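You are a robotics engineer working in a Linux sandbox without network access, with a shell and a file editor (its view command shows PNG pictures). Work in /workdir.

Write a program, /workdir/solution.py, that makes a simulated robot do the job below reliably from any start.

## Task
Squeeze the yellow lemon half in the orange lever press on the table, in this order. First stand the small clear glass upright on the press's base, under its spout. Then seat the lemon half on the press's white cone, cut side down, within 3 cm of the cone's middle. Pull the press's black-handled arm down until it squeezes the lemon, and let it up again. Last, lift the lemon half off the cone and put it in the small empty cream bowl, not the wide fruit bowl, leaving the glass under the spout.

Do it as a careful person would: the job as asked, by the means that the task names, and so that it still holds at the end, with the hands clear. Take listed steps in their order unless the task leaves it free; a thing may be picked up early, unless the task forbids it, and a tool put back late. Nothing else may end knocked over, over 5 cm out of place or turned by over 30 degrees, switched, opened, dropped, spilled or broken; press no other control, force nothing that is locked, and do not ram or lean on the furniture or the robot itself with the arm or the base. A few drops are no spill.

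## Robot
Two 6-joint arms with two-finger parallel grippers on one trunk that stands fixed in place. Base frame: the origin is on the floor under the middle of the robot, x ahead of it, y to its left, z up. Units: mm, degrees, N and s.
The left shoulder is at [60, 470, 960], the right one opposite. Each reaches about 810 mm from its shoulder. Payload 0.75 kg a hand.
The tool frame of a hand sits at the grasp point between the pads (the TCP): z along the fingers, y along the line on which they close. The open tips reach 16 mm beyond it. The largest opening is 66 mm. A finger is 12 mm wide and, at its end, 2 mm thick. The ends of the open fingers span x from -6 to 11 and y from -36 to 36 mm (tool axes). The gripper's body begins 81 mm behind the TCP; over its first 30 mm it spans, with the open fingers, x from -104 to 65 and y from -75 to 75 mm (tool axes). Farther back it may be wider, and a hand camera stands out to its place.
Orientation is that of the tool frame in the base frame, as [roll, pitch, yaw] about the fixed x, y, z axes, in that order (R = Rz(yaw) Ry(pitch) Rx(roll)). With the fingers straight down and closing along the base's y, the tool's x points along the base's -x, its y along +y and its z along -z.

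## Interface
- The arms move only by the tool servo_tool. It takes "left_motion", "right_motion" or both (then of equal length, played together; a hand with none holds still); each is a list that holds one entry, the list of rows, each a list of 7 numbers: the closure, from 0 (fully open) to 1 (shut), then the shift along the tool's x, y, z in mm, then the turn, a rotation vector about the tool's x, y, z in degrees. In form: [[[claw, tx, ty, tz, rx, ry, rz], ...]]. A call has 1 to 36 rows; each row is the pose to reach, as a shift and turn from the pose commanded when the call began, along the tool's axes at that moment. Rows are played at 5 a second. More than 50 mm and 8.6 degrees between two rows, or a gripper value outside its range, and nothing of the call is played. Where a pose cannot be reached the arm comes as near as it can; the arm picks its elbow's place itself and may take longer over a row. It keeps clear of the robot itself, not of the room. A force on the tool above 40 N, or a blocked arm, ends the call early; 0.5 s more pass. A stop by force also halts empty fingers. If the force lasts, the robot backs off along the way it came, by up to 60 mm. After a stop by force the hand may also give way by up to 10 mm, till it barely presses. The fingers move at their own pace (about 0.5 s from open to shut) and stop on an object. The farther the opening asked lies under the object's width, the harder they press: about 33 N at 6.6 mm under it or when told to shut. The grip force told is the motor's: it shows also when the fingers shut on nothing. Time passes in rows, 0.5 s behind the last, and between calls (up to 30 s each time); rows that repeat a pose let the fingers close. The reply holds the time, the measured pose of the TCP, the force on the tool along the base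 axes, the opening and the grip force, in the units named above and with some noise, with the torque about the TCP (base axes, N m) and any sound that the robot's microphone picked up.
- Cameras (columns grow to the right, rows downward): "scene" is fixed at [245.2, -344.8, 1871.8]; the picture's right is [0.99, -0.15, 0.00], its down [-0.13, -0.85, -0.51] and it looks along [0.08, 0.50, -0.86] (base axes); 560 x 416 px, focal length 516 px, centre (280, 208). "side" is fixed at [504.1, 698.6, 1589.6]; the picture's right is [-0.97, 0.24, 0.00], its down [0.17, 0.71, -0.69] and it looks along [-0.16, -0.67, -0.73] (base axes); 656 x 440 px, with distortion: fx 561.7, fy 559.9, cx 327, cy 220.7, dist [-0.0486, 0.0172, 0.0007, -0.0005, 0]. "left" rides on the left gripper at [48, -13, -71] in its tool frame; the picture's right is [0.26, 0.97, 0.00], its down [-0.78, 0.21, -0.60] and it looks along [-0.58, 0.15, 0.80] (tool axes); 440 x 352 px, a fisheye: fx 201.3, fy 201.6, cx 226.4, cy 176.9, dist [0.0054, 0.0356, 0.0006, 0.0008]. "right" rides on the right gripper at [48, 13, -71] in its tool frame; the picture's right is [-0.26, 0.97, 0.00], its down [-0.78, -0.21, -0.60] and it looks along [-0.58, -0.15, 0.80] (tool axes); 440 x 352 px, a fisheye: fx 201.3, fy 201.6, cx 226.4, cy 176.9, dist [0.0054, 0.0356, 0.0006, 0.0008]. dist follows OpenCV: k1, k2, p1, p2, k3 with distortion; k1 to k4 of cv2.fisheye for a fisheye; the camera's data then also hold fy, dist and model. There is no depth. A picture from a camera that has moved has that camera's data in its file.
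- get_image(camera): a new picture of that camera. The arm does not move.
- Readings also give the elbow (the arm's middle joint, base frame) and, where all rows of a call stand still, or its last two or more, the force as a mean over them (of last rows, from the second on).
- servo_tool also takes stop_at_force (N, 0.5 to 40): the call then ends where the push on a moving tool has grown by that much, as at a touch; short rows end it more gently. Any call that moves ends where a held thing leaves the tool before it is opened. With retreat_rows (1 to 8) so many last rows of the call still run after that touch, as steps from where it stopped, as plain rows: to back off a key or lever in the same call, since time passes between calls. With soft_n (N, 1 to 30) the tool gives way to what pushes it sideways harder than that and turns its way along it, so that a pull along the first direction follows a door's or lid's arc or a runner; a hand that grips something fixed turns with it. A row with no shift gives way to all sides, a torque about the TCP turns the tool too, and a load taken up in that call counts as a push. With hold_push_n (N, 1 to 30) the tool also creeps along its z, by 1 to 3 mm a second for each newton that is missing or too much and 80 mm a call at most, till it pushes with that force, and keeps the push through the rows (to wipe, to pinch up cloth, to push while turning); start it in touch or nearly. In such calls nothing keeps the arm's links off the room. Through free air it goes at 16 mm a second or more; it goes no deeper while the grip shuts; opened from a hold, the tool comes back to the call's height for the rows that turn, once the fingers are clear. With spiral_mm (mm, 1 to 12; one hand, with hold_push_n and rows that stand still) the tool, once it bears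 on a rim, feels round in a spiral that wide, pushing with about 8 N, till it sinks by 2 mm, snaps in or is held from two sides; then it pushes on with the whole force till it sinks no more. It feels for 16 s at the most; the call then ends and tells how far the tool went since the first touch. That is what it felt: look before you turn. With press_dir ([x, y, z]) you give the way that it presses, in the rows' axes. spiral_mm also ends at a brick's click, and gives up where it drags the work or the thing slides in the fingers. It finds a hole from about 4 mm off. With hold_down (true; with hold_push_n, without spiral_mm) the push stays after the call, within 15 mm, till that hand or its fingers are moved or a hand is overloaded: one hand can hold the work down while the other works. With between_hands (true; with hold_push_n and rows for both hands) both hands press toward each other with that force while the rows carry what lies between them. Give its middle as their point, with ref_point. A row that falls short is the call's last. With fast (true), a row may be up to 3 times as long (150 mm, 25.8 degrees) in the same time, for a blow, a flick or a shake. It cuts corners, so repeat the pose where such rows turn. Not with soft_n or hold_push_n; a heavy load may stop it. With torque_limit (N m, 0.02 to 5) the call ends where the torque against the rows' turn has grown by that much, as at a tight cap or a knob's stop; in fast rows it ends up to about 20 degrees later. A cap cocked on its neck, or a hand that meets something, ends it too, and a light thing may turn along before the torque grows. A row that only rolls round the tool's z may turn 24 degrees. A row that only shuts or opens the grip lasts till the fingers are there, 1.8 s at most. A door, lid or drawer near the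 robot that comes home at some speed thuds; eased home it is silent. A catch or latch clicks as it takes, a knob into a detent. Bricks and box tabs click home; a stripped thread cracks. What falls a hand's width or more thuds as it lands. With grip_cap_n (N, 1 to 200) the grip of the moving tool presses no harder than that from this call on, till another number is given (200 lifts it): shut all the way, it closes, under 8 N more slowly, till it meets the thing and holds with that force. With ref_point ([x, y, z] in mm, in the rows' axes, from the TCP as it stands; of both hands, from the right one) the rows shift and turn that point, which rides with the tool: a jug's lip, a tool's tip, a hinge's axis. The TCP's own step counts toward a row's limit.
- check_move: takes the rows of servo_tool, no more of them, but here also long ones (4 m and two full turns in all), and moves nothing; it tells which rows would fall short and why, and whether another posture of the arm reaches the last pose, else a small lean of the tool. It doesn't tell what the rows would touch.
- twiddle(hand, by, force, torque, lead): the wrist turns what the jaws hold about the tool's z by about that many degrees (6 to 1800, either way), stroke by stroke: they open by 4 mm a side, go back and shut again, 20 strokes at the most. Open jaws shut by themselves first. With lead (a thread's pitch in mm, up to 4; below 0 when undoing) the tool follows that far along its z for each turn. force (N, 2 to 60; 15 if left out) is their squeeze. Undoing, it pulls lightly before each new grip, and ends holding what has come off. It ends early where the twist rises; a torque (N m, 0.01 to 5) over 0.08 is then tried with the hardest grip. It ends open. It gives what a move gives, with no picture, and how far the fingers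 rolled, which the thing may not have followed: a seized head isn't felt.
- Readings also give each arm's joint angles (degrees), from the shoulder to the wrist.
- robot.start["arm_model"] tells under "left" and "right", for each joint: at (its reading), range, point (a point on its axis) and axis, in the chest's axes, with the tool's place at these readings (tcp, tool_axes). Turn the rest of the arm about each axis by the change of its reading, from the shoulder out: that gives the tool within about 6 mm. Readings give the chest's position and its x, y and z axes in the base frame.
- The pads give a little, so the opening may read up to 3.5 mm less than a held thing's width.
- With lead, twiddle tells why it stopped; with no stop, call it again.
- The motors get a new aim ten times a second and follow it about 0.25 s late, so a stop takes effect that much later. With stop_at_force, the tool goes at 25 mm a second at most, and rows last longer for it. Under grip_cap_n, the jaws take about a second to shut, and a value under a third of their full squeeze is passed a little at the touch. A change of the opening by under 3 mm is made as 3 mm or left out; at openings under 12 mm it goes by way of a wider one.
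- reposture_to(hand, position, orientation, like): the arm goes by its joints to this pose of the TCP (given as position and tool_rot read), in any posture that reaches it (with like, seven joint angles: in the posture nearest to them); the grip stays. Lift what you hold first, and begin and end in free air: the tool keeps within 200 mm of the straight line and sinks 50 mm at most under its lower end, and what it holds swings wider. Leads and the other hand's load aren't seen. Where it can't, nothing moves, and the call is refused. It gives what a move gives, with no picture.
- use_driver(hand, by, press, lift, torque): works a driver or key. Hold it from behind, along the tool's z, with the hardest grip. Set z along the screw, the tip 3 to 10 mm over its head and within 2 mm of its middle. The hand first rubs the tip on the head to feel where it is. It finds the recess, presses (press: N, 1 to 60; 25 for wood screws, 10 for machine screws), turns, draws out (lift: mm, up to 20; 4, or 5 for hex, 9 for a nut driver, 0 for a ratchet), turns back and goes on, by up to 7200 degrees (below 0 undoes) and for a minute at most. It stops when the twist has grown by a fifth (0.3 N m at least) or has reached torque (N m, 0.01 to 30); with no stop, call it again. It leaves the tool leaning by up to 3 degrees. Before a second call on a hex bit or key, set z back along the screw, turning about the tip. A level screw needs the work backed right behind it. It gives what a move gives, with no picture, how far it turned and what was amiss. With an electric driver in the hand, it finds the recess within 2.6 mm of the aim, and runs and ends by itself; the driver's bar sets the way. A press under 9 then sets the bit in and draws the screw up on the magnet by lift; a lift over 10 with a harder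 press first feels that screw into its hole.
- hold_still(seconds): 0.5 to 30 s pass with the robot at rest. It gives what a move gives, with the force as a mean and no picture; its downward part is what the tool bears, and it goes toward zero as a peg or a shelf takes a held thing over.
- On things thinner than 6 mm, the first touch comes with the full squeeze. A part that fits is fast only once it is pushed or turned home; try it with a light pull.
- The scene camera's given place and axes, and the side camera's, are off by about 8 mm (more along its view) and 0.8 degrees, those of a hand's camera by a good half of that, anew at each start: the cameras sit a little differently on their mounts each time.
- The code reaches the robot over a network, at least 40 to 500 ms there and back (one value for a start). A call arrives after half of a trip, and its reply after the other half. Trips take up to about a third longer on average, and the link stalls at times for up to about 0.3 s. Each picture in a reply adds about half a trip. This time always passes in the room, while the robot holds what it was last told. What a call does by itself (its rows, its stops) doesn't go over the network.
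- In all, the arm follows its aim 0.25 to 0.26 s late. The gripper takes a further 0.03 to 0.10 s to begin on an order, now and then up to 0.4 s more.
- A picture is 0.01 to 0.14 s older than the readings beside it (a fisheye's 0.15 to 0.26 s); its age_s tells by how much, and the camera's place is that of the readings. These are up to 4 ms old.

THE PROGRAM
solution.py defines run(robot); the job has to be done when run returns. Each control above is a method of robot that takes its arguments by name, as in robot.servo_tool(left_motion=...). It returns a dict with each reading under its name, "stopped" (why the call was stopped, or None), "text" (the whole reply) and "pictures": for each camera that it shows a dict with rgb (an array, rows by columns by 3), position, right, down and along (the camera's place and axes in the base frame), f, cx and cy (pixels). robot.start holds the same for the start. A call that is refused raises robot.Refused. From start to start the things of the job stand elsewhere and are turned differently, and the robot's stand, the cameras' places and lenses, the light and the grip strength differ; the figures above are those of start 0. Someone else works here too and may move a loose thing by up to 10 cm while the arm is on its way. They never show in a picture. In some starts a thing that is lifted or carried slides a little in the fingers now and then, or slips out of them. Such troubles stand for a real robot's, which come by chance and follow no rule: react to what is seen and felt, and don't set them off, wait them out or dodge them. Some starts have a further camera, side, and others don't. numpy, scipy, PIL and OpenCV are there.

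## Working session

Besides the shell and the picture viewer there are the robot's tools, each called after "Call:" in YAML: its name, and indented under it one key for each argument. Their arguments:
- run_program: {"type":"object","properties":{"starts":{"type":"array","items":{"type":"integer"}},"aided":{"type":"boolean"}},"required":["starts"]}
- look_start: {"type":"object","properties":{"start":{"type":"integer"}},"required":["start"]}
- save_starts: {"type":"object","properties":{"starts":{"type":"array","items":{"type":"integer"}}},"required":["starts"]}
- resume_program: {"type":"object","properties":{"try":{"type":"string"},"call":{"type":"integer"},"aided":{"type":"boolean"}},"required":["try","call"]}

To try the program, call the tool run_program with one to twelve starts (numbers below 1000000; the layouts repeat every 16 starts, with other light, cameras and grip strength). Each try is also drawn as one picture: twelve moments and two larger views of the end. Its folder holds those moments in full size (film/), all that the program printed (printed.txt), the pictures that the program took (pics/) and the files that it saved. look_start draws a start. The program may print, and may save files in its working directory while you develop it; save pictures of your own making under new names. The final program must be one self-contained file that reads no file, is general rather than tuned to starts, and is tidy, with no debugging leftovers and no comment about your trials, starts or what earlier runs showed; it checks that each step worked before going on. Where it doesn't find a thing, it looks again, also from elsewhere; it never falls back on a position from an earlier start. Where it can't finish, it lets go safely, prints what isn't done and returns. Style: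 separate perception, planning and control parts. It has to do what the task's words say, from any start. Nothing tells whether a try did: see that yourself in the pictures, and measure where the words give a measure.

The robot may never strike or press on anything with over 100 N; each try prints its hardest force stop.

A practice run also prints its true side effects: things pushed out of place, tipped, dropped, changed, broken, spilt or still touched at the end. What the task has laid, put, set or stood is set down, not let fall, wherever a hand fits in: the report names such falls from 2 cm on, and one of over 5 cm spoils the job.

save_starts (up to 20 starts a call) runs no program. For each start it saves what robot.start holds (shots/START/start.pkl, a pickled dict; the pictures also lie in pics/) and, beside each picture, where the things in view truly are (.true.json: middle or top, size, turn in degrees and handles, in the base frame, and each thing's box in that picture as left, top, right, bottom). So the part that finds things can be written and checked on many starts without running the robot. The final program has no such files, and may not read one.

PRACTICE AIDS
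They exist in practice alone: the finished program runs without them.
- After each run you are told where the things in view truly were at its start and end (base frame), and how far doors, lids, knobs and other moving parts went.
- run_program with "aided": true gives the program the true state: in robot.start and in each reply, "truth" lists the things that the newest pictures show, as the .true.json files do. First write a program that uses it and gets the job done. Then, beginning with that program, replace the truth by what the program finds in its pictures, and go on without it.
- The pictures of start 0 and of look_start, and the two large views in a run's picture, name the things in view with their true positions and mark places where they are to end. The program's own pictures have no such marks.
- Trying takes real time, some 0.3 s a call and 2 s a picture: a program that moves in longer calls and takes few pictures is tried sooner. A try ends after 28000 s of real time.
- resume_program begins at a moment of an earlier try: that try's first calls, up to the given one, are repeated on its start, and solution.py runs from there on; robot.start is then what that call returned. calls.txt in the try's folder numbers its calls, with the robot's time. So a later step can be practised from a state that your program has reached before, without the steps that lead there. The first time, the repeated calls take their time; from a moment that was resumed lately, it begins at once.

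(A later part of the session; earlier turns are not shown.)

```bash
cd /workdir; cat src/e_plan.py
```

```text
# ======================================================================================
# Planning: the room that an arm has
# ======================================================================================

@dataclass
class Layout:
    """Where the things are believed to be; glass, lemon and bowl by the middle of their undersides."""
    press: Pose
    glass: Pose = None
    lemon: Pose = None
    bowl: Pose = None
    clutter: np.ndarray = field(default_factory=lambda: np.zeros((0, 2)))
    free_spots: list = field(default_factory=list)
    inner_spots: list = field(default_factory=list)     # free, and so far from the edge that nothing rolls off

    @property
    def stand(self):
        return Pose(self.press.outward(STAND))

    @property
    def cone(self):
        return Pose(self.press.outward(CONE_TOP * UP))

    def supported(self, place):
        """Place, upright on the plate or on the table under it."""
        x, y, _ = self.press.inward(place.position)
        on_plate = PLATE_FRONT < x < PLATE_BACK and abs(y) < PLATE_SIDE
        return Pose(np.r_[place.position[:2], TABLE_Z + on_plate * PLATE_TOP])

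    @staticmethod
    def on_press(lemon):
        return lemon.position[2] > TABLE_Z + 100

    def seated(self, lemon):
        return lemon is not None and lemon.distance(self.cone) < 8 and lemon.lean < 15

    def in_bowl(self, lemon):
        return np.linalg.norm((lemon.position - self.bowl.position)[:2]) < 45

    def lever(self, lean):
        """The lever's frame at a lean from the vertical: origin at the pivot, z along the lever, y along the hinge."""
        return self.press.then(Pose(PIVOT, turn([0, -lean, 0])))


def box_distance(points, low, high):
    beyond = np.maximum(np.subtract(low, points), np.subtract(points, high))
    return np.linalg.norm(np.maximum(beyond, 0), axis=-1) + np.minimum(beyond.max(-1), 0)


def section(points):
    """Radius and height of points about the z axis."""
    return np.stack([np.hypot(points[..., 0], points[..., 1]), points[..., 2]], -1)


def drum_distance(points, radius, low, high):
    return box_distance(section(points), [-radius, low], [radius, high])


def rod_distance(points, start, end, radius):
    along = end - start
    share = np.clip((points - start) @ along / (along @ along), 0, 1)
    return np.linalg.norm(points - start - share[..., None] * along, axis=-1) - radius


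def bowl_distance(points):
    return np.min([rod_distance(section(points), start, end, 2.5) for start, end in zip(BOWL_WALL, BOWL_WALL[1:])], 0)


def cone_distance(points):
    radius, height = np.moveaxis(section(points), -1, 0)
    return np.maximum(0.83 * (height - CONE_TOP) + 0.55 * (radius - 3), radius - DISC_RADIUS)


class Room:
    """Distances to the things of a layout, except those that a move is meant to touch."""

    PLATFORM = [-400.0, -900.0, 785.0], [185.0, 900.0, 835.0]
    LOW_CLUTTER, TALL_CLUTTER = 42.0, 80.0
    GLASS_SPARE = 8.0       # the glass is hard to see and easy to tip

    def __init__(self, layout, ignore=(), wary=False):
        self.layout, self.ignore = layout, ignore
        self.clutter_height = self.TALL_CLUTTER if wary else self.LOW_CLUTTER
        self.clutter = cKDTree(layout.clutter) if len(layout.clutter) else None

    def distances(self, points, platform_shift=0.0):
        layout = self.layout
        local, lever = layout.press.inward(points), layout.lever(LEVER_REST).inward(points)
        parts = {
            "table": lambda: points[..., 2] - TABLE_Z,
            "platform": lambda: box_distance(points - platform_shift, *self.PLATFORM),
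            "plate": lambda: box_distance(local, [PLATE_FRONT, -PLATE_SIDE, 0], [PLATE_BACK, PLATE_SIDE, PLATE_TOP]),
            "body": lambda: drum_distance(local, 61, 0, FUNNEL_FLOOR),
            "funnel": lambda: box_distance(section(local), [62, FUNNEL_FLOOR], [FUNNEL_RADIUS, FUNNEL_TOP]),
            "cone": lambda: np.maximum(cone_distance(local), FUNNEL_FLOOR - local[..., 2]),
            "spout": lambda: rod_distance(local, SPOUT_ROOT, SPOUT_TIP, 7.5),
            "post": lambda: rod_distance(local, PIVOT * [1, 0, 0], PIVOT, 18),
            "lever": lambda: np.minimum(rod_distance(lever, 0 * UP, LEVER_LENGTH * UP, 11),
                                        box_distance(lever, [-26, -24, 58], [0, 24, 108]))}
        if layout.glass is not None:
            parts["glass"] = lambda: drum_distance(layout.glass.inward(points), GLASS_RIM + self.GLASS_SPARE,
                                                   0, GLASS_HEIGHT + self.GLASS_SPARE)
        if layout.lemon is not None:
            parts["lemon"] = lambda: drum_distance(layout.lemon.inward(points), LEMON_RADIUS, 0, LEMON_HEIGHT)
        if layout.bowl is not None:
            parts["bowl"] = lambda: bowl_distance(layout.bowl.inward(points))
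        return np.min([distance() for name, distance in parts.items() if name not in self.ignore], 0)

    def clutter_distances(self, points):
        above = points[..., 2] - TABLE_Z - self.clutter_height
        distances, low = np.full(above.shape, np.inf), above < 20
        if self.clutter is not None:
            distances[low] = np.maximum(self.clutter.query(points[low][:, :2])[0] - 5, above[low])
        return distances


def box_points(low, high, step):
    """Points on the faces of a box."""
    axes = [np.linspace(a, b, int(np.ceil((b - a) / step)) + 1) for a, b in zip(low, high)]
    points = np.array(list(itertools.product(*axes)))
    return points[np.any((points == low) | (points == high), 1)]


GRIPPER_BODY = np.r_[box_points([-50, -75, -111], [30, 75, -81], 30), box_points([30, -35, -105], [65, 35, -70], 35),
                     box_points([-112, -25, -135], [-50, 25, -93], 22)]


def hand_points(opening):
    """Points on the wedge-shaped fingers and the gripper's body, in the tool's frame."""
    back, across, out, side = (grid.ravel() for grid in np.meshgrid(
        [0.0, 10, 20, 31, 42, 54, 66, 80], [0, 1], [0, 0.5, 1], [-1, 1]))
    x = np.where(across, 7 + 0.17 * back, -4 - 0.13 * back)
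    y = side * (opening / 2 + out * np.minimum(2 + 0.62 * back, 40))
    return np.r_[np.c_[x, y, TIP_REACH - back], GRIPPER_BODY]


def tool_axes(azimuth, tilt):
    """Fingers that lean by tilt from straight down toward azimuth, and close along a level line."""
    return turn([0, 0, azimuth]) @ turn([0, -tilt, 0]) @ OVERTURN


def straight_way(poses, step=22.0, swing=5.0):
    """Poses at short steps along the straight lines through the given ones."""
    way = [poses[0]]
    for start, end in zip(poses, poses[1:]):
        count, nudge = int(start.steps_to(end, step, swing)) + 1, start.nudge_to(end)
        way += [start.nudged(nudge * (k + 1) / count) for k in range(count)]
    return way


class Reach:
    """Judges and finds ways for one arm; all poses are true ones."""

    ENOUGH_MARGIN = 14.0

    def __init__(self, eye):
        self.eye, self.kinematics, self.joints, self.pose = eye, eye.kinematics, eye.joints, eye.pose

    def clearances(self, path, room, points):
        """The distances of the arm from the room and from its clutter, at each of a path of postures."""
        shift, spots, links = self.eye.nudge[:3], [], []
        for joints in path:
            pose = self.pose(joints)
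            wrist = pose.outward(-self.kinematics.hand * UP)
            spots.append(pose.outward(points))
            links.append(np.r_[np.linspace(pose.outward(-135 * UP), wrist, 3),
                               np.linspace(wrist, self.kinematics.elbow(joints) + shift, 8)])
        spots = np.array(spots)
        return (np.minimum(room.distances(spots, shift).min(1), room.distances(np.array(links), shift).min(1) - 37),
                room.clutter_distances(spots).min(1))

    def merit(self, poses, room, points, enough_clearance=22.0):
        """How well the arm can follow straight lines through poses, from 0 to 1; below 0 it cannot."""
        if self.kinematics.margin([self.joints(pose) for pose in poses[:1]]) < 0:
            return -1.0
        path = [self.joints(pose) for pose in straight_way(poses, 30.0, 12.0)]
        margin = min(self.kinematics.margin(path) / self.ENOUGH_MARGIN, 1.0)
        if margin < 0:
            return -1.0
        clearance, clutter = np.min(self.clearances(path, room, points), 1)
        if clearance < 0:
            return -1.0
        return (min(clearance / enough_clearance, 1.0) ** 0.6 * margin ** 0.3
                * np.interp(clutter, [-12, 12], [0.25, 1.0]))

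    def joint_way(self, postures):
        """Postures at short steps along the lines in joint space through the given ones."""
        way = [postures[0]]
        for start, end in zip(postures, postures[1:]):
            count = int(np.max(np.abs(end - start) / [3.0, 3.0, 4.0, 8.0, 5.0, 8.0])) + 1
            way += list(np.linspace(start, end, count + 1)[1:])
        return way

    def _stopovers(self, pose):
        """Postures above pose and drawn back from it, where a way may turn."""
        inward = unit((self.kinematics.shoulder - pose.position) * [1, 1, 0])
        shifts = [rise * UP + back * way for rise, back, way in (
            (70, 0, inward), (0, 90, inward), (60, 70, -heading(0)), (150, 60, inward), (200, 170, inward))]
        postures = [self.joints(pose.shifted(shift)) for shift in shifts]
        return [joints for joints in postures if self.kinematics.margin(joints) > 0]

    def free_way(self, start, goal, room, points):
        """The shortest way of postures from start to goal that keeps clear of the room, or None.

        It may be cramped only near an end that is cramped itself.
        """
        routes = [[start] + leave + arrive + [self.joints(goal)]
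                  for leave in [[]] + [[joints] for joints in self._stopovers(self.pose(start))]
                  for arrive in [[]] + [[joints] for joints in self._stopovers(goal)]]
        best = -np.inf, None
        for way in sorted(map(self.joint_way, routes), key=len):
            solid, clutter = self.clearances(way, room, points)
            clearances, places = np.minimum(solid, clutter + 25), np.array([self.pose(q).position for q in way])
            wanted = np.min([min(0.8 * clearances[end], clearances[end] - 2)
                             + 0.15 * np.linalg.norm(places - places[end], axis=1) for end in (0, -1)], 0)
            spare = np.min(clearances - np.minimum(wanted, 30))
            if spare >= 0:
                return way
            if spare > best[0] and np.all(clearances > np.minimum(wanted - 4, 10)):
                best = spare, way
        return best[1]
```

```bash
cd /workdir; cat src/f_grasp.py
```

```text
# ======================================================================================
# Planning: how to take hold of each thing and where to let it go
# ======================================================================================

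PINCH_OPENING = 30.0
GATE_GAP = 35.0         # from this far beside the plate, the glass's foot is clear of it
DEEP_GRIP = 53.0        # a narrower grip holds the lemon too high on its dome
SEAT_TILTS, ANY_TILTS = (52, 48, 56, 44), (40, 52, 28, 16, 4, 64, 76, -8)
FLIP_TILTS = (76, 70, 64, 58, 52, 40, 28, 16, 4, -8, -20)
AZIMUTHS = np.arange(-130.0, 131.0, 10.0)
LEMON_POINTS = np.concatenate([LEMON_RADIUS * np.cos(angle) * heading_ring(16) + LEMON_HEIGHT * np.sin(angle) * UP
                               for angle in (0.0, 0.5, 1.0)])


@dataclass
class Plan:
    """A way of true poses that ends in a grip or a release, and its merit; none is possible below 0."""
    merit: float = -1.0
    grasp: "Grasp" = None
    azimuth: float = 0.0
    way: list = None


def best_plan(plans):
    return max(plans, key=lambda plan: plan.merit, default=Plan())


def forward_of(tool):
    """The level direction in which the fingers lean."""
    return unit(np.cross(tool.axes[:, 1], UP))


def backed(tool, back, rise=0.0):
    return tool.shifted(rise * UP - back * forward_of(tool))


@dataclass
class Grasp:
    """The tool's pose relative to the middle of a thing's underside, for the azimuth 0."""
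    tool: Pose

    @staticmethod
    def holding(held):
        """The grasp in which a thing lies at the pose held in the tool's frame."""
        tool = held.inverse()
        return Grasp(Pose(np.zeros(3), turn(-azimuth_of(forward_of(tool)) * UP)).then(tool))

    @property
    def tilt(self):
        return np.degrees(np.arctan2(self.tool.axes[0, 2], -self.tool.axes[2, 2]))

    @property
    def from_below(self):
        return abs(self.tilt) > 90

    def differs_from(self, other):
        return self.tool.steps_to(other.tool, 5.0, 5.0) > 1

    def at(self, place, azimuth):
        return place.then(Pose(np.zeros(3), turn(azimuth * UP))).then(self.tool)


def overlook_pose(reach, target, swing=0.0):
    """From where the hand's camera has a wide view around a place on the table."""
    offset = (target - reach.kinematics.shoulder) * [1, 1, 0]
    distance, azimuth = np.linalg.norm(offset), azimuth_of(offset) + swing
    back = max(230.0, distance - 400)
    return Pose(target * [1, 1, 0] + (TABLE_Z + 290) * UP - back * heading(azimuth),
                tool_axes(azimuth, np.degrees(np.arctan2(back + 65, 255)) - 34))


def rim_grasp(tilt, side):
    """A pinch on the glass's wall, with the pads leaning as the wall does."""
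    lean = np.degrees(np.arctan2(GLASS_RIM - GLASS_FOOT, GLASS_HEIGHT))
    position = np.array([-4 * np.sin(np.radians(tilt)), side * (GLASS_RIM - 1), GLASS_HEIGHT - 8])
    return Grasp(Pose(position, turn([-side * lean, 0, 0]) @ tool_axes(0, tilt)))


def glass_points(grasp):
    ring = heading_ring(12)
    return grasp.tool.inward(np.concatenate([(GLASS_FOOT + 1 + share * (GLASS_RIM - GLASS_FOOT)) * ring
                                             + share * GLASS_HEIGHT * UP for share in (0, 0.5, 1)]))


def glass_pick_way(grasp, place, azimuth):
    """From where the hand looks at the glass, by a place right above the rim, to the pinch."""
    pinch = grasp.at(place, azimuth)
    rise = 45 if place.position[2] < TABLE_Z + 5 else 26
    return [backed(pinch, 70, rise + 35), backed(pinch, 12, rise), pinch]


def glass_gates(layout, goal):
    """Places from which the glass may go straight to goal, each with how well it is liked.

    A glass that slips out over the plate's edge tips, so it had best cross that edge once and square-on.
    """
    if goal.position[2] < TABLE_Z + 5:
        return [(goal, 1.0)]
    x, y, z = layout.press.inward(goal.position)
    gates = [x, -PLATE_SIDE - GATE_GAP, z], [x, PLATE_SIDE + GATE_GAP, z], [PLATE_FRONT - GATE_GAP, y, z]
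    square = min((Pose(layout.press.outward(gate)) for gate in gates), key=layout.glass.distance)
    on_plate = layout.glass.position[2] > TABLE_Z + 5
    return [(goal if on_plate else square, 1.0), (Pose(layout.press.outward([x - 42, y, z])), 0.85)]


def glass_carry_way(grasp, start, gate, goal, azimuth, lift):
    """From start low over the table to the gate, lower still from there on, and last down onto goal."""
    lifted = start.shifted((TABLE_Z + lift + grasp.tool.position[2] - start.position[2]) * UP)
    stops = (gate, TABLE_Z + lift - goal.position[2]), (gate, 15), (goal, 15), (goal, 0)
    return [lifted] + [grasp.at(place.shifted(rise * UP), azimuth) for place, rise in stops]


def plan_glass_carry(reach, layout, goal, grasp, start):
    room = Room(layout, ("glass", "table", "plate"))
    points = np.r_[hand_points(4.0), glass_points(grasp)]
    first, best = azimuth_of(forward_of(start)), Plan()
    for azimuth in sorted(AZIMUTHS[np.abs(AZIMUTHS - first) < 75], key=lambda azimuth: abs(azimuth - first)):
        standing = grasp.at(goal, azimuth)
        ending = min(reach.merit([standing, standing.drawn_back(60)], room, hand_points(16.0)),
                     reach.merit([standing.shifted(15 * UP)], room, points))
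        for (gate, liking), lift in itertools.product(glass_gates(layout, goal), (33.0, 54.0)):
            liking *= (1 - abs(azimuth - first) / 900) * (1 - (lift - 33) / 150)
            if ending > 0 and ending * liking > best.merit:
                way = glass_carry_way(grasp, start, gate, goal, azimuth, lift)
                merit = min(ending, reach.merit(way, room, points)) * liking
                best = best_plan([best, Plan(merit, grasp, azimuth, way)])
    return best


def plan_glass_pick(reach, layout, goal):
    """How to take the glass so that it can be stood at goal."""
    room, points, best = Room(layout, ("glass",)), hand_points(PINCH_OPENING), Plan()
    for tilt, side in itertools.product((38, 46, 30, 22), (-1, 1)):
        grasp = rim_grasp(tilt, side)
        ways = {azimuth: glass_pick_way(grasp, layout.glass, azimuth) for azimuth in AZIMUTHS}
        picks = [Plan(reach.merit(way, room, points), grasp, azimuth, way) for azimuth, way in ways.items()]
        for pick in sorted(picks, key=lambda plan: -plan.merit)[:6]:
            if pick.merit > max(best.merit, 0):
                pick.merit = min(pick.merit, plan_glass_carry(reach, layout, goal, grasp, pick.way[-1]).merit)
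                best = best_plan([best, pick])
    return best


def dome_grasp(tilt, gap):
    """A grip across the lemon's widest part, with the fingertips gap above its cut face."""
    axes = tool_axes(0, tilt)
    lowest_corner = min((axes @ [x, 0.0, TIP_REACH] for x in (-4.0, 7.0)), key=lambda corner: corner[2])
    return Grasp(Pose(np.array([3.0 * np.sin(np.radians(tilt)) / 0.79, 0.0, gap]) - lowest_corner, axes))


def face_grasp(tilt):
    """A grip across the cut edge of a lemon that lies on its dome."""
    axes = tool_axes(0, tilt - 180)
    return Grasp(Pose((RIND_EDGE + 2) * UP - axes @ [1.5, 0.0, 3.0], axes))


def lemon_pick_way(grasp, place, azimuth):
    grip = grasp.at(place, azimuth)
    if place.overturned:
        near = backed(grip.drawn_back(32), 8)
        return [backed(near, 35, 60), near, grip]
    if Layout.on_press(place):
        over = backed(grip, 0, max(10.0, 17 - grasp.tool.outward(TIP_REACH * UP)[2]))
        return [backed(over, 70, 35), backed(over, 10, 12), over, grip]
    return [backed(grip, 55, 85), backed(grip, 22, 32), grip]


def plan_lemon_pick(reach, layout, tilts, rate_grasp):
    """How to take the lemon, with one of the tilts to its own axis; rate_grasp(grasp) rates what comes after."""
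    on_press, overturned = layout.on_press(layout.lemon), layout.lemon.overturned
    room = Room(layout, ("lemon", "cone") if overturned else ("lemon", "cone", "table"), wary=overturned)
    points, best = hand_points(FULL_OPENING), Plan()
    gap = -4.0 if layout.seated(layout.lemon) else 3.5 if on_press else 1.5
    for tilt in (tilt for tilt in tilts if on_press or overturned or tilt <= 56):
        grasp, picks = face_grasp(tilt) if overturned else dome_grasp(tilt, gap), []
        for azimuth in np.arange(-135.0, 136.0, 5.0):
            way = lemon_pick_way(grasp, layout.lemon, azimuth)
            slant = abs(way[-1].axes[2, 1])
            if slant < 0.3:
                merit = reach.merit(way, room, points, 9.0 if on_press or overturned else 22.0) * (1 - slant)
                picks.append(Plan(merit, grasp, azimuth, way))
        pick = best_plan(picks)
        if pick.merit > max(best.merit, 0):
            pick.merit = min(pick.merit, rate_grasp(grasp))
            best = best_plan([best, pick])
    return best


def plan_lemon_seat(reach, layout, grasp):
    room, points = Room(layout, ("lemon", "cone", "funnel", "body")), hand_points(FULL_OPENING)
    seats = {azimuth: grasp.at(layout.cone, azimuth) for azimuth in AZIMUTHS}
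    ways = {azimuth: [backed(seat, 75, 40), backed(seat, 8, 16), seat] for azimuth, seat in seats.items()}
    straight = azimuth_of(layout.cone.position - reach.kinematics.shoulder)
    return best_plan(Plan(reach.merit(way, room, points) * (1 - abs(azimuth - straight) / 400), grasp, azimuth, way)
                     for azimuth, way in ways.items())


def lowest_release(grasp, tilt, in_bowl):
    """The tool at a tilt, as low as it can hold the lemon over a place, and how far the lemon then still sinks."""
    leaning = turn([0, grasp.tilt - tilt, 0])
    lemon = Pose(LEMON_MIDDLE - leaning @ LEMON_MIDDLE, leaning)
    tool = lemon.then(grasp.tool)
    solids = (lemon.outward(LEMON_POINTS), 0.5), (tool.outward(hand_points(FULL_OPENING)), 3.0)
    distance = bowl_distance if in_bowl else lambda points: points[:, 2]
    height = 70.0
    while all(distance(points + (height - 1) * UP).min() >= spare for points, spare in solids):
        height -= 1
    at_rest = in_bowl * (BOWL_FLOOR + 1) + lemon.overturned * (LEMON_HEIGHT - 2 * LEMON_MIDDLE[2])
    return Grasp(tool.shifted(height * UP)), height - at_rest


def rated_releases(grasp, in_bowl):
    """The ways to hold the lemon when letting go, the best liked first.

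    Over the table, an overturned lemon is swung as far upright as the hand can go, which stands it on its edge.
    """
    righting, rated = grasp.from_below and not in_bowl, []
    for tilt in (-42.0, -34.0, -26.0) if righting else np.arange(0.0, 56.0, 5.0):
        (release, drop), lean = lowest_release(grasp, tilt, in_bowl), abs(grasp.tilt - tilt)
        if righting:
            rated.append((np.interp(lean, [68, 80, 90, 180], [1.0, 0.8, 0.35, 0.25]), release))
        elif min(lean, abs(180 - lean)) <= 42 and drop <= 30:
            rated.append((np.interp(drop, [0, 18, 22, 30], [1.0, 0.85, 0.4, 0.1]), release))
    return sorted(rated, key=lambda entry: -entry[0])


def plan_lemon_lay(reach, layout, goal, grasp):
    """How to lay the lemon down at goal, which is the bowl or a spot on the table."""
    in_bowl = goal is layout.bowl
    righting = grasp.from_below and not in_bowl
    room = Room(layout, ("lemon", "table", "bowl") if in_bowl else ("lemon", "table"), wary=righting)
    points, best, straight = hand_points(FULL_OPENING), Plan(), azimuth_of(goal.position - reach.kinematics.shoulder)
    for (liking, release), swing in itertools.product(rated_releases(grasp, in_bowl), range(0, 136, 15)):
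        for azimuth in {straight - swing, straight + swing}:
            if liking * (1 - swing / 600) > best.merit and (righting or swing <= 90):
                way = lemon_lay_way(release, goal, azimuth, in_bowl)
                poses = way + tipping_way(way[-1]) if righting else way
                merit = reach.merit(poses, room, points) * liking * (1 - swing / 600)
                best = best_plan([best, Plan(merit, release, azimuth, way)])
    return best


def lemon_lay_way(release, goal, azimuth, in_bowl):
    """To the bowl it begins on one side, where the lemon does not hide the bowl from the camera."""
    down = release.at(goal, azimuth)
    first = backed(down, 45, 125).shifted(95 * heading(azimuth - 90)) if in_bowl else backed(down, 0, 90)
    return [first, backed(down, 0, 65), down]


def tipping_way(down):
    """Loosely held and pressed down and on like this, a lemon that stands on its edge tips onto its cut face."""
    return [backed(down, 0, -5), backed(down, -32, -15)]


def handle_grip(swing, slant, flip):
    """The tool's pose on the handle in the lever's frame; it comes from the side, swung to the front and slanted up."""
    along = turn(swing * UP) @ turn([slant, 0, 0]) @ [0.0, -1.0, 0.0]
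    closing = flip * unit(np.cross(UP, along))
    return Pose(HANDLE_AT * UP + 6 * along, np.c_[np.cross(closing, along), closing, along])


def plan_lever(reach, layout):
    """The grip on the handle with which the arm can follow the whole stroke."""
    room, points, plans = Room(layout, ("lever",)), hand_points(FULL_OPENING), []
    for option in itertools.product(np.arange(0, 61, 10), np.arange(0, 51, 10), (-1, 1)):
        grip = handle_grip(*option)
        stroke = [layout.lever(lean).then(grip) for lean in np.linspace(LEVER_REST, 92.0, 7)]
        way = [stroke[0].drawn_back(65), stroke[0]]
        plans.append(Plan(reach.merit(way + stroke[1:], room, points), Grasp(grip), way=way))
    return best_plan(plans)


def spots_by_liking(layout, spots):
    """Those of the spots that are clear of the job's things, the nearest to the plate's front corner first."""
    room, corner = Room(layout, ("table", "lemon")), Pose(layout.press.outward([PLATE_FRONT - 40, -PLATE_SIDE - 30, 0]))
    return sorted((spot for spot in spots if room.distances(spot.position[None] + 15 * UP)[0] > 55),
                  key=corner.distance)


def best_spot(spots, rate):
    """The first of the spots that rates well, or else the best one; None if none will do."""
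    best = 0.0, None
    for spot in spots:
        best = max(best, (rate(spot), spot), key=lambda entry: entry[0])
        if best[0] > 0.75:
            break
    return best[1]


def spot_for_lemon(reach, layout):
    """A free spot from which the arm can well take the lemon to seat it."""
    return best_spot(spots_by_liking(layout, layout.free_spots)[:40], lambda spot: plan_lemon_pick(
        reach, replace(layout, lemon=spot), SEAT_TILTS[1:2], lambda _: 1.0).merit)


def spot_for_righting(reach, layout):
    """A spot where the arm has room to swing an overturned lemon upright, and to take it anew if it rolls back."""
    def rate(spot):
        merit = plan_lemon_lay(reach, layout, spot, face_grasp(FLIP_TILTS[2])).merit
        rolled_back = replace(layout, lemon=Pose(spot.position + LEMON_HEIGHT * UP, OVERTURN))
        return merit if merit < 0.3 else merit * np.interp(
            plan_lemon_pick(reach, rolled_back, FLIP_TILTS[3:4], lambda _: 1.0).merit, [0, 0.8], [0.6, 1.0])
    return best_spot(spots_by_liking(layout, layout.inner_spots or layout.free_spots), rate)
```

```bash
cd /workdir; cat src/g_arm.py; sed -n 1,250p src/h_job.py
```

```text
# ======================================================================================
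# Control: one arm
# ======================================================================================

class Trouble(Exception):
    """A step did not come off; name tells the thing that has to be searched for anew, if any."""

    def __init__(self, reason, name=None):
        super().__init__(reason)
        self.name = name


class Arm:
    """Moves a soft arm through true poses.

    Friction makes each joint stop short of its aim, on the side that it came from, so the aim leads
    the joint by half its play in its sense of motion.  The shoulder also sags, and its play grows,
    as the hand reaches out.  trims takes up what remains, for either sense of each joint.
    """

    HALF_PLAY = np.array([0.17, 0.40, 0.42, 0.15, 0.22, 0.15])
    SHOULDER = np.array([0.0, 1.0, 0.0, 0.0, 0.0, 0.0])
    EASE_FROM = np.array([0.3, 0.8, -0.6, 0.5, -0.6, 0.5])
    EASE_RELAX = np.array([0.6, 0.0, 0.6, 0.0, 0.0, 0.0])

    def __init__(self, robot, side):
        self.robot, self.side = robot, side
        self.kinematics = Kinematics(robot.start["arm_model"][side], np.array(robot.start["chest position"], float))
        self._take(robot.start)
        self.eye = HandEye(self.kinematics, self.read, robot.start["pictures"][side])
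        self.reach = Reach(self.eye)
        self.home, self.aim = self.read, self.read
        self.sense, self.trims, self.turning_points = np.zeros(6), np.zeros((2, 6)), self.joints
        self.closure, self.gripping = 0.0, False
        self.eased_to, self.eases = None, 0
        self.lemon = None       # the pose of the lemon in the tool's frame while the hand holds it

    def _take(self, reply):
        axes = Rotation.from_euler("xyz", reply[self.side + "_tool_rot"], degrees=True).as_matrix()
        self.read = Pose(np.array(reply[self.side + "_position"], float), axes)
        self.joints = self.kinematics.joints(self.read)
        self.opening = float(reply[self.side + "_grip_width"])
        self.force = np.array(reply[self.side + "_wrist_force"], float)

    @property
    def pose(self):
        return self.eye.pose(self.joints)

    def _aim_for(self, joints):
        change = joints - self.turning_points
        moving = (change * self.sense > 0) | (np.abs(change) > 0.04)
        self.sense = np.where(moving, np.sign(change), self.sense)
        self.turning_points = np.where(moving, joints, self.turning_points)
        return self.kinematics.pose(joints + self._lead(joints, self.sense))

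    def _radius(self, joints):
        return np.linalg.norm((self.kinematics.pose(joints).position - self.kinematics.shoulder)[:2])

    def _play_of(self, joints):
        return self.HALF_PLAY + 0.0015 * self._radius(joints) * self.SHOULDER

    def _lead(self, joints, sense):
        """How far the aim has to lie from joints; a sense of 0 gives the middle of the play."""
        sag = (0.0031 * self._radius(joints) - 0.4) * self.SHOULDER
        return sag + sense * self._play_of(joints) + (self.trims[0] * (1 - sense) + self.trims[1] * (1 + sense)) / 2

    def _send(self, aims, **options):
        """Sends the aims in as few calls as their limits allow."""
        aims, self.eased_to = straight_way([self.aim] + aims, 45.0, 7.0)[1:], None
        while aims:
            rows, back = [], self.aim.inverse()
            while aims and len(rows) < 36 and (not rows or np.linalg.norm(rows[-1][4:]) < 100):
                last = aims.pop(0)
                step = back.then(last)
                rows.append(np.r_[self.closure, step.position, turn_vector(step.axes)].tolist())
            reply = self.robot.servo_tool(**{self.side + "_motion": [rows]}, **options)
            self._take(reply)
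            self.aim = last
            if reply["stopped"]:
                self.aim, self.sense = self.read, np.zeros(6)
                raise Trouble(f"the {self.side} arm was stopped: {reply['stopped']}")

    def follow(self, path, touching=False, **options):
        """Goes through a path of postures.  With touching, falling short is not taken for sag."""
        if self.kinematics.margin(path[-1]) < -8:
            raise Trouble("a pose is out of reach")
        self.turning_points, self.eases = self.joints, 0
        aims = [self._aim_for(joints) for joints in path]
        self._send(aims + aims[-1:], **options)
        if not touching:
            self._learn(path[-1])

    def move(self, *poses, step=20.0, **options):
        """Goes along straight lines."""
        self.follow([self.reach.joints(pose) for pose in straight_way([self.pose, *poses], step)[1:]], **options)

    def _room_and_points(self, layout):
        if self.lemon is None:
            return Room(layout), hand_points(self.opening)
        return Room(layout, ("lemon",)), np.r_[hand_points(self.opening), self.lemon.outward(LEMON_POINTS)]

    def can_move(self, goal, layout):
        return self.reach.merit([self.pose, goal], *self._room_and_points(layout)) > 0.5

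    def travel(self, goal, layout):
        """Goes to goal by some way that is free."""
        way = self.reach.free_way(self.joints, goal, *self._room_and_points(layout))
        if way is None:
            raise Trouble("there is no free way")
        self.follow(way[1:])

    def ease_to(self, pose):
        """A short, exact move.  Every joint comes in from the same side each time, so that its friction repeats."""
        goal, sense = self.reach.joints(pose), -np.sign(self.EASE_FROM)
        start = goal + self.EASE_FROM
        ramp = [joints + self._lead(joints, sense) for joints in np.linspace(start, goal, 4)]
        rest = ramp[-1] - self.EASE_RELAX * sense * self._play_of(goal)
        aims = [start + self._lead(start, -sense)] * 3 + ramp + [ramp[-1]] * 2 + [rest]
        self._send([self.kinematics.pose(aim) for aim in aims])
        self.sense, self.eased_to, self.eases = sense, goal, self.eases + 1

    def nod(self, rise):
        """Raises or lowers the hand by the shoulder alone, while friction holds all other joints where they are."""
        aim, goal = self.kinematics.joints(self.aim), self.joints.copy()
        self.sense[1] = np.sign(rise)
        aims = []
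        for share in np.linspace(0, 1, 3 + int(abs(rise) / 3))[1:]:
            goal[1] = self.joints[1] + share * np.degrees(rise / self._radius(self.joints))
            aim[1] = goal[1] + self._lead(goal, self.sense)[1]
            aims.append(self.kinematics.pose(aim))
        self._send(aims + aims[-1:])

    def relax(self):
        """Takes the aim back to where the arm is, so that it does not spring on when a touch ends."""
        self.sense = np.zeros(6)
        self._send([self.kinematics.pose(self.joints + self._lead(self.joints, self.sense))])

    def _learn(self, goal, gain=1.0):
        shares = np.array([np.interp(self.sense, [-1, 0, 1], weights) for weights in ([0.8, 0, 0.3], [0.3, 0, 0.8])])
        self.trims = np.clip(self.trims + gain * shares * (goal - self.joints), -2.0, 2.0)

    def open_to(self, opening):
        self.closure = float(np.clip(1 - opening / FULL_OPENING, 0, 1))
        self.lemon, self.gripping = None, False
        self._send([self.aim] * 3)

    def grip(self, force):
        self.closure, self.gripping = 1.0, True
        self._send([self.aim] * 6, grip_cap_n=force)

    def look(self, layout):
        picture = self.robot.get_image(camera=self.side)["pictures"][self.side]
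        lemon = self.lemon or (layout.lemon and self.pose.inverse().then(layout.lemon))
        view = HandView(self.eye, picture, self.opening, layout.press, lemon)
        self.read, self.joints = view.read, view.joints
        if self.eased_to is not None:
            self._learn(self.eased_to, max(1 / self.eases, 0.25))
        self.eased_to = None
        return view


# ======================================================================================
# Control: finding things and handling them
# ======================================================================================

class Lost(Trouble):
    """A thing is not where it was believed to be."""

    def __init__(self, name):
        super().__init__(f"the {name} is not where it was", name)


class Lookout:
    """Keeps the layout up to date, and looks again from elsewhere for what is missing."""

    def __init__(self, robot, arms):
        self.robot, self.arms = robot, arms
        self.layout = None
        self.misses = []        # (name, place) where a hand looked in vain
        self.confirmed = set()  # the things that a hand has seen from near by

    def _fixed_surveys(self):
        for name in ("scene", "side"):
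            if name in self.robot.start["pictures"]:
                yield Survey(Camera(self.robot.get_image(camera=name)["pictures"][name]))

    def _surveys_from_home(self):
        for arm, azimuth in zip(self.arms, (-45, 45)):
            arm.move(Pose(arm.home.position, tool_axes(azimuth, 10)))
            yield Survey(Camera(self.robot.get_image(camera=arm.side)["pictures"][arm.side]))

    def find_press(self):
        for survey in itertools.chain(self._fixed_surveys(), self._surveys_from_home()):
            press = survey.press()
            if press is not None:
                places = {name: next(iter(survey.candidates(name)), None) for name in HandView.SHAPES}
                self.layout = Layout(press, **places)
                self._note_table(survey, np.zeros(3))
                return
        raise Trouble("the press was not found")

    def _note_table(self, survey, shift):
        clutter = survey.clutter() + shift
        to_camera = unit(survey.camera.pose.position - clutter)
        sight = clutter[:, None] + np.arange(0, 560, 14.0)[:, None] * to_camera[:, None]
        unknown = Room(self.layout, ("table", "platform")).distances(sight).min(1) > 14
        self.layout.clutter = clutter[unknown, :2]
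        self.layout.free_spots = [spot.shifted(shift) for spot in survey.free_spots()]
        self.layout.inner_spots = [spot.shifted(shift) for spot in survey.free_spots(inset=105.0)]

    def park(self, arm):
        if arm.read.distance(arm.home) > 30:
            arm.travel(arm.eye.pose(arm.kinematics.joints(arm.home)), self.layout)

    def make_room(self, arm):
        for other in self.arms:
            if other is not arm:
                self.park(other)

    def _views(self, arm, place):
        """Wide views around a place by one hand's camera, each from somewhere else."""
        self.make_room(arm)
        for swing in (0, -25, 25):
            pose = overlook_pose(arm.reach, place.position, swing)
            if arm.kinematics.margin(arm.reach.joints(pose)) > 0:
                arm.travel(pose, self.layout)
                yield arm.look(self.layout)

    def overlook(self, arm):
        """Shows the press to a hand, which ties its readings to the world."""
        for view in self._views(arm, self.layout.press):
            if view.sees_press:
                return view
        raise Lost("press")

    def _surveys(self, around):
        """Ever new views of the table, each with the shift from its own frame to the world."""
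        layout, holders = self.layout, [arm for arm in self.arms if arm.lemon is not None]
        for arm in self.arms:
            if arm not in holders:
                self.park(arm)
        for survey in self._fixed_surveys():
            press = survey.press()
            agrees = press is not None and press.distance(layout.press) < 55
            yield survey, layout.press.position - press.position if agrees else np.zeros(3)
        for arm in holders or sorted(self.arms, key=lambda arm: abs(arm.home.position[1] - around.position[1])):
            if arm.eye.fixed_at is None:
                self.overlook(arm)
            for view in self._views(arm, around):
                yield Survey(view.camera), np.zeros(3)

    def _find_press_again(self):
        for arm in self.arms:
            self.park(arm)
        for survey in self._fixed_surveys():
            press = survey.press()
            if press is not None:
                self.layout.press = press
                for arm in self.arms:
                    arm.eye.forget()
                return
        raise Trouble("the press was not found")

    def _find_on_press(self, name):
        """The glass on the plate, or the lemon on the cone or in the funnel; None if it is not there."""
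        layout = self.layout
        for view in self._views(self.arms[0], layout.press if name == "lemon" else layout.stand):
            found = view.lemon_on_press() if name == "lemon" else view.locate(name, layout.stand, 18.0, strict=True)
            if view.sees_press and (found is not None or name == "lemon"):
                return found
        return None

    def find_again(self, name):
        """Searches for a thing anew; places where a hand has already looked for it in vain come last."""
        layout, doubtful, widest = self.layout, [], None
        last = getattr(layout, name)
        if name == "press":
            self._find_press_again()
            return
        if name == "lemon":
            layout.lemon = None
        if name == "lemon" or name == "glass" and last is not None and last.distance(layout.stand) < 120:
            found = self._find_on_press(name)
            if found is not None:
                setattr(layout, name, found)
                return
        for survey, shift in self._surveys(last or layout.stand):
            widest = widest or (survey, shift)
            for place in (candidate.shifted(shift) for candidate in survey.candidates(name)):
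                if name == "lemon" or name not in self.confirmed or place.distance(last) < 160:
                    misses = sum(missed == name and place.distance(spot) < 25 for missed, spot in self.misses)
                    doubtful.append((misses, len(doubtful), place))
                    if not misses:
                        setattr(layout, name, layout.supported(place))
                        self._note_table(*widest)
                        return
        if not doubtful:
            raise Trouble(f"the {name} was not found")
        setattr(layout, name, layout.supported(min(doubtful)[2]))

    def see(self, arm, name):
        """Finds a thing with a hand's camera from near by, if need be with a second look from higher up."""
        layout, place, here = self.layout, getattr(self.layout, name), arm.pose

        def look():
            view = arm.look(layout)
            if name == "lemon" and layout.on_press(place):
                return view.lemon_on_press()
            return view.search(name, layout.supported(place))
        seen, higher = look(), backed(here, 25, 45)
        if seen is None and arm.can_move(higher, layout):
            arm.move(higher)
            seen = look()
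            arm.move(here)
        if seen is None:
            self.misses.append((name, place))
            raise Lost(name)
        setattr(layout, name, seen)
        self.confirmed.add(name)
        return seen

    def confirm(self, arm, name):
        """Looks once more from close up; tells whether the thing is still where it was seen."""
        layout, view = self.layout, arm.look(self.layout)
        place = getattr(layout, name)
        if name == "lemon" and (layout.on_press(place) or place.overturned):
            seen = view.lemon_pose([place], 2.5, 0.5 if place.overturned else 3.0)
        else:
            seen = view.locate(name, place, 4.0)
        if seen is None or seen.distance(place) > 10:
            return False
        setattr(layout, name, seen)
        return True


class Handling:
    """Takes hold of the glass, the lemon and the lever, and lets go of them."""

    def __init__(self, lookout):
        self.lookout, self.layout = lookout, lookout.layout

    def _come_near(self, arm, name, planner, way_of, opening=FULL_OPENING):
        """Goes to the last stop before a thing, unless it is moved meanwhile; gives the plan from there on."""
        self.lookout.make_room(arm)
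        if arm.eye.fixed_at is None:
            self.lookout.overlook(arm)
        plan, planned_for = planner(), getattr(self.layout, name)
        if plan.merit < 0:
            raise Trouble(f"the {arm.side} hand cannot get at the {name}", name)
        arm.travel(plan.way[0], self.layout)
        seen = self.lookout.see(arm, name)
        way, room = way_of(plan.grasp, seen, plan.azimuth), Room(self.layout, (name, "cone", "table"))
        before, now = (arm.reach.merit(poses, room, hand_points(opening)) for poses in (plan.way, way))
        if seen.distance(planned_for) < (24 if now > 0.75 * before else 5) and abs(seen.lean - planned_for.lean) < 10:
            if opening < FULL_OPENING:
                arm.open_to(opening)
            arm.move(way[1], step=14)
            if self._still_there(arm, name, way):
                return replace(plan, way=way_of(plan.grasp, getattr(self.layout, name), plan.azimuth))
        raise Trouble(f"the {name} lies otherwise than planned")

    def _still_there(self, arm, name, way):
        """At the second pose of a way, whether the thing has stayed; in doubt the hand steps back to look."""
        place = getattr(self.layout, name)
        if self.lookout.confirm(arm, name):
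            return True
        arm.move(way[0], step=14)
        if self.lookout.see(arm, name).distance(place) > 5:
            return False
        arm.move(way[1], step=14)
        return True

    def carry_glass(self, arm, goal):
        layout = self.layout
        pick = self._come_near(arm, "glass", lambda: plan_glass_pick(arm.reach, layout, goal), glass_pick_way,
                               PINCH_OPENING)
        carry = plan_glass_carry(arm.reach, layout, goal, pick.grasp, pick.way[-1])
        if carry.merit < 0:
            raise Trouble("the glass cannot be carried from where it stands")
        try:
            arm.move(pick.way[-1], step=9, touching=True)
            arm.grip(25)
            self._feel_glass(arm)
            for pose, step in zip(carry.way, (8, 12, 8, 10)):
                if arm.pose.steps_to(pose, 3.0, 3.0) > 1:
                    arm.move(pose, step=step)
                    self._feel_glass(arm)
                    arm.look(layout)
        finally:
            self._stand_glass(arm, pick.grasp)
        arm.move(backed(arm.pose, 40, 25))
        self.lookout.see(arm, "glass")

    @staticmethod
    def _feel_glass(arm):
        if not 1.5 < arm.opening < 14:
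            raise Lost("glass")

    def _stand_glass(self, arm, grasp):
        """Stands the glass on what is under it, and draws the hand out."""
        glass = arm.pose.then(grasp.tool.inverse())
        if arm.gripping:
            self.layout.glass = self.layout.supported(glass)
            if arm.opening > 1.5:
                arm.move(arm.pose.shifted((self.layout.glass.position[2] - glass.position[2] - 1) * UP),
                         step=3, touching=True)
                arm.relax()
            arm.open_to(17)
        arm.move(arm.pose.drawn_back(60), step=10)
        arm.open_to(FULL_OPENING)
```

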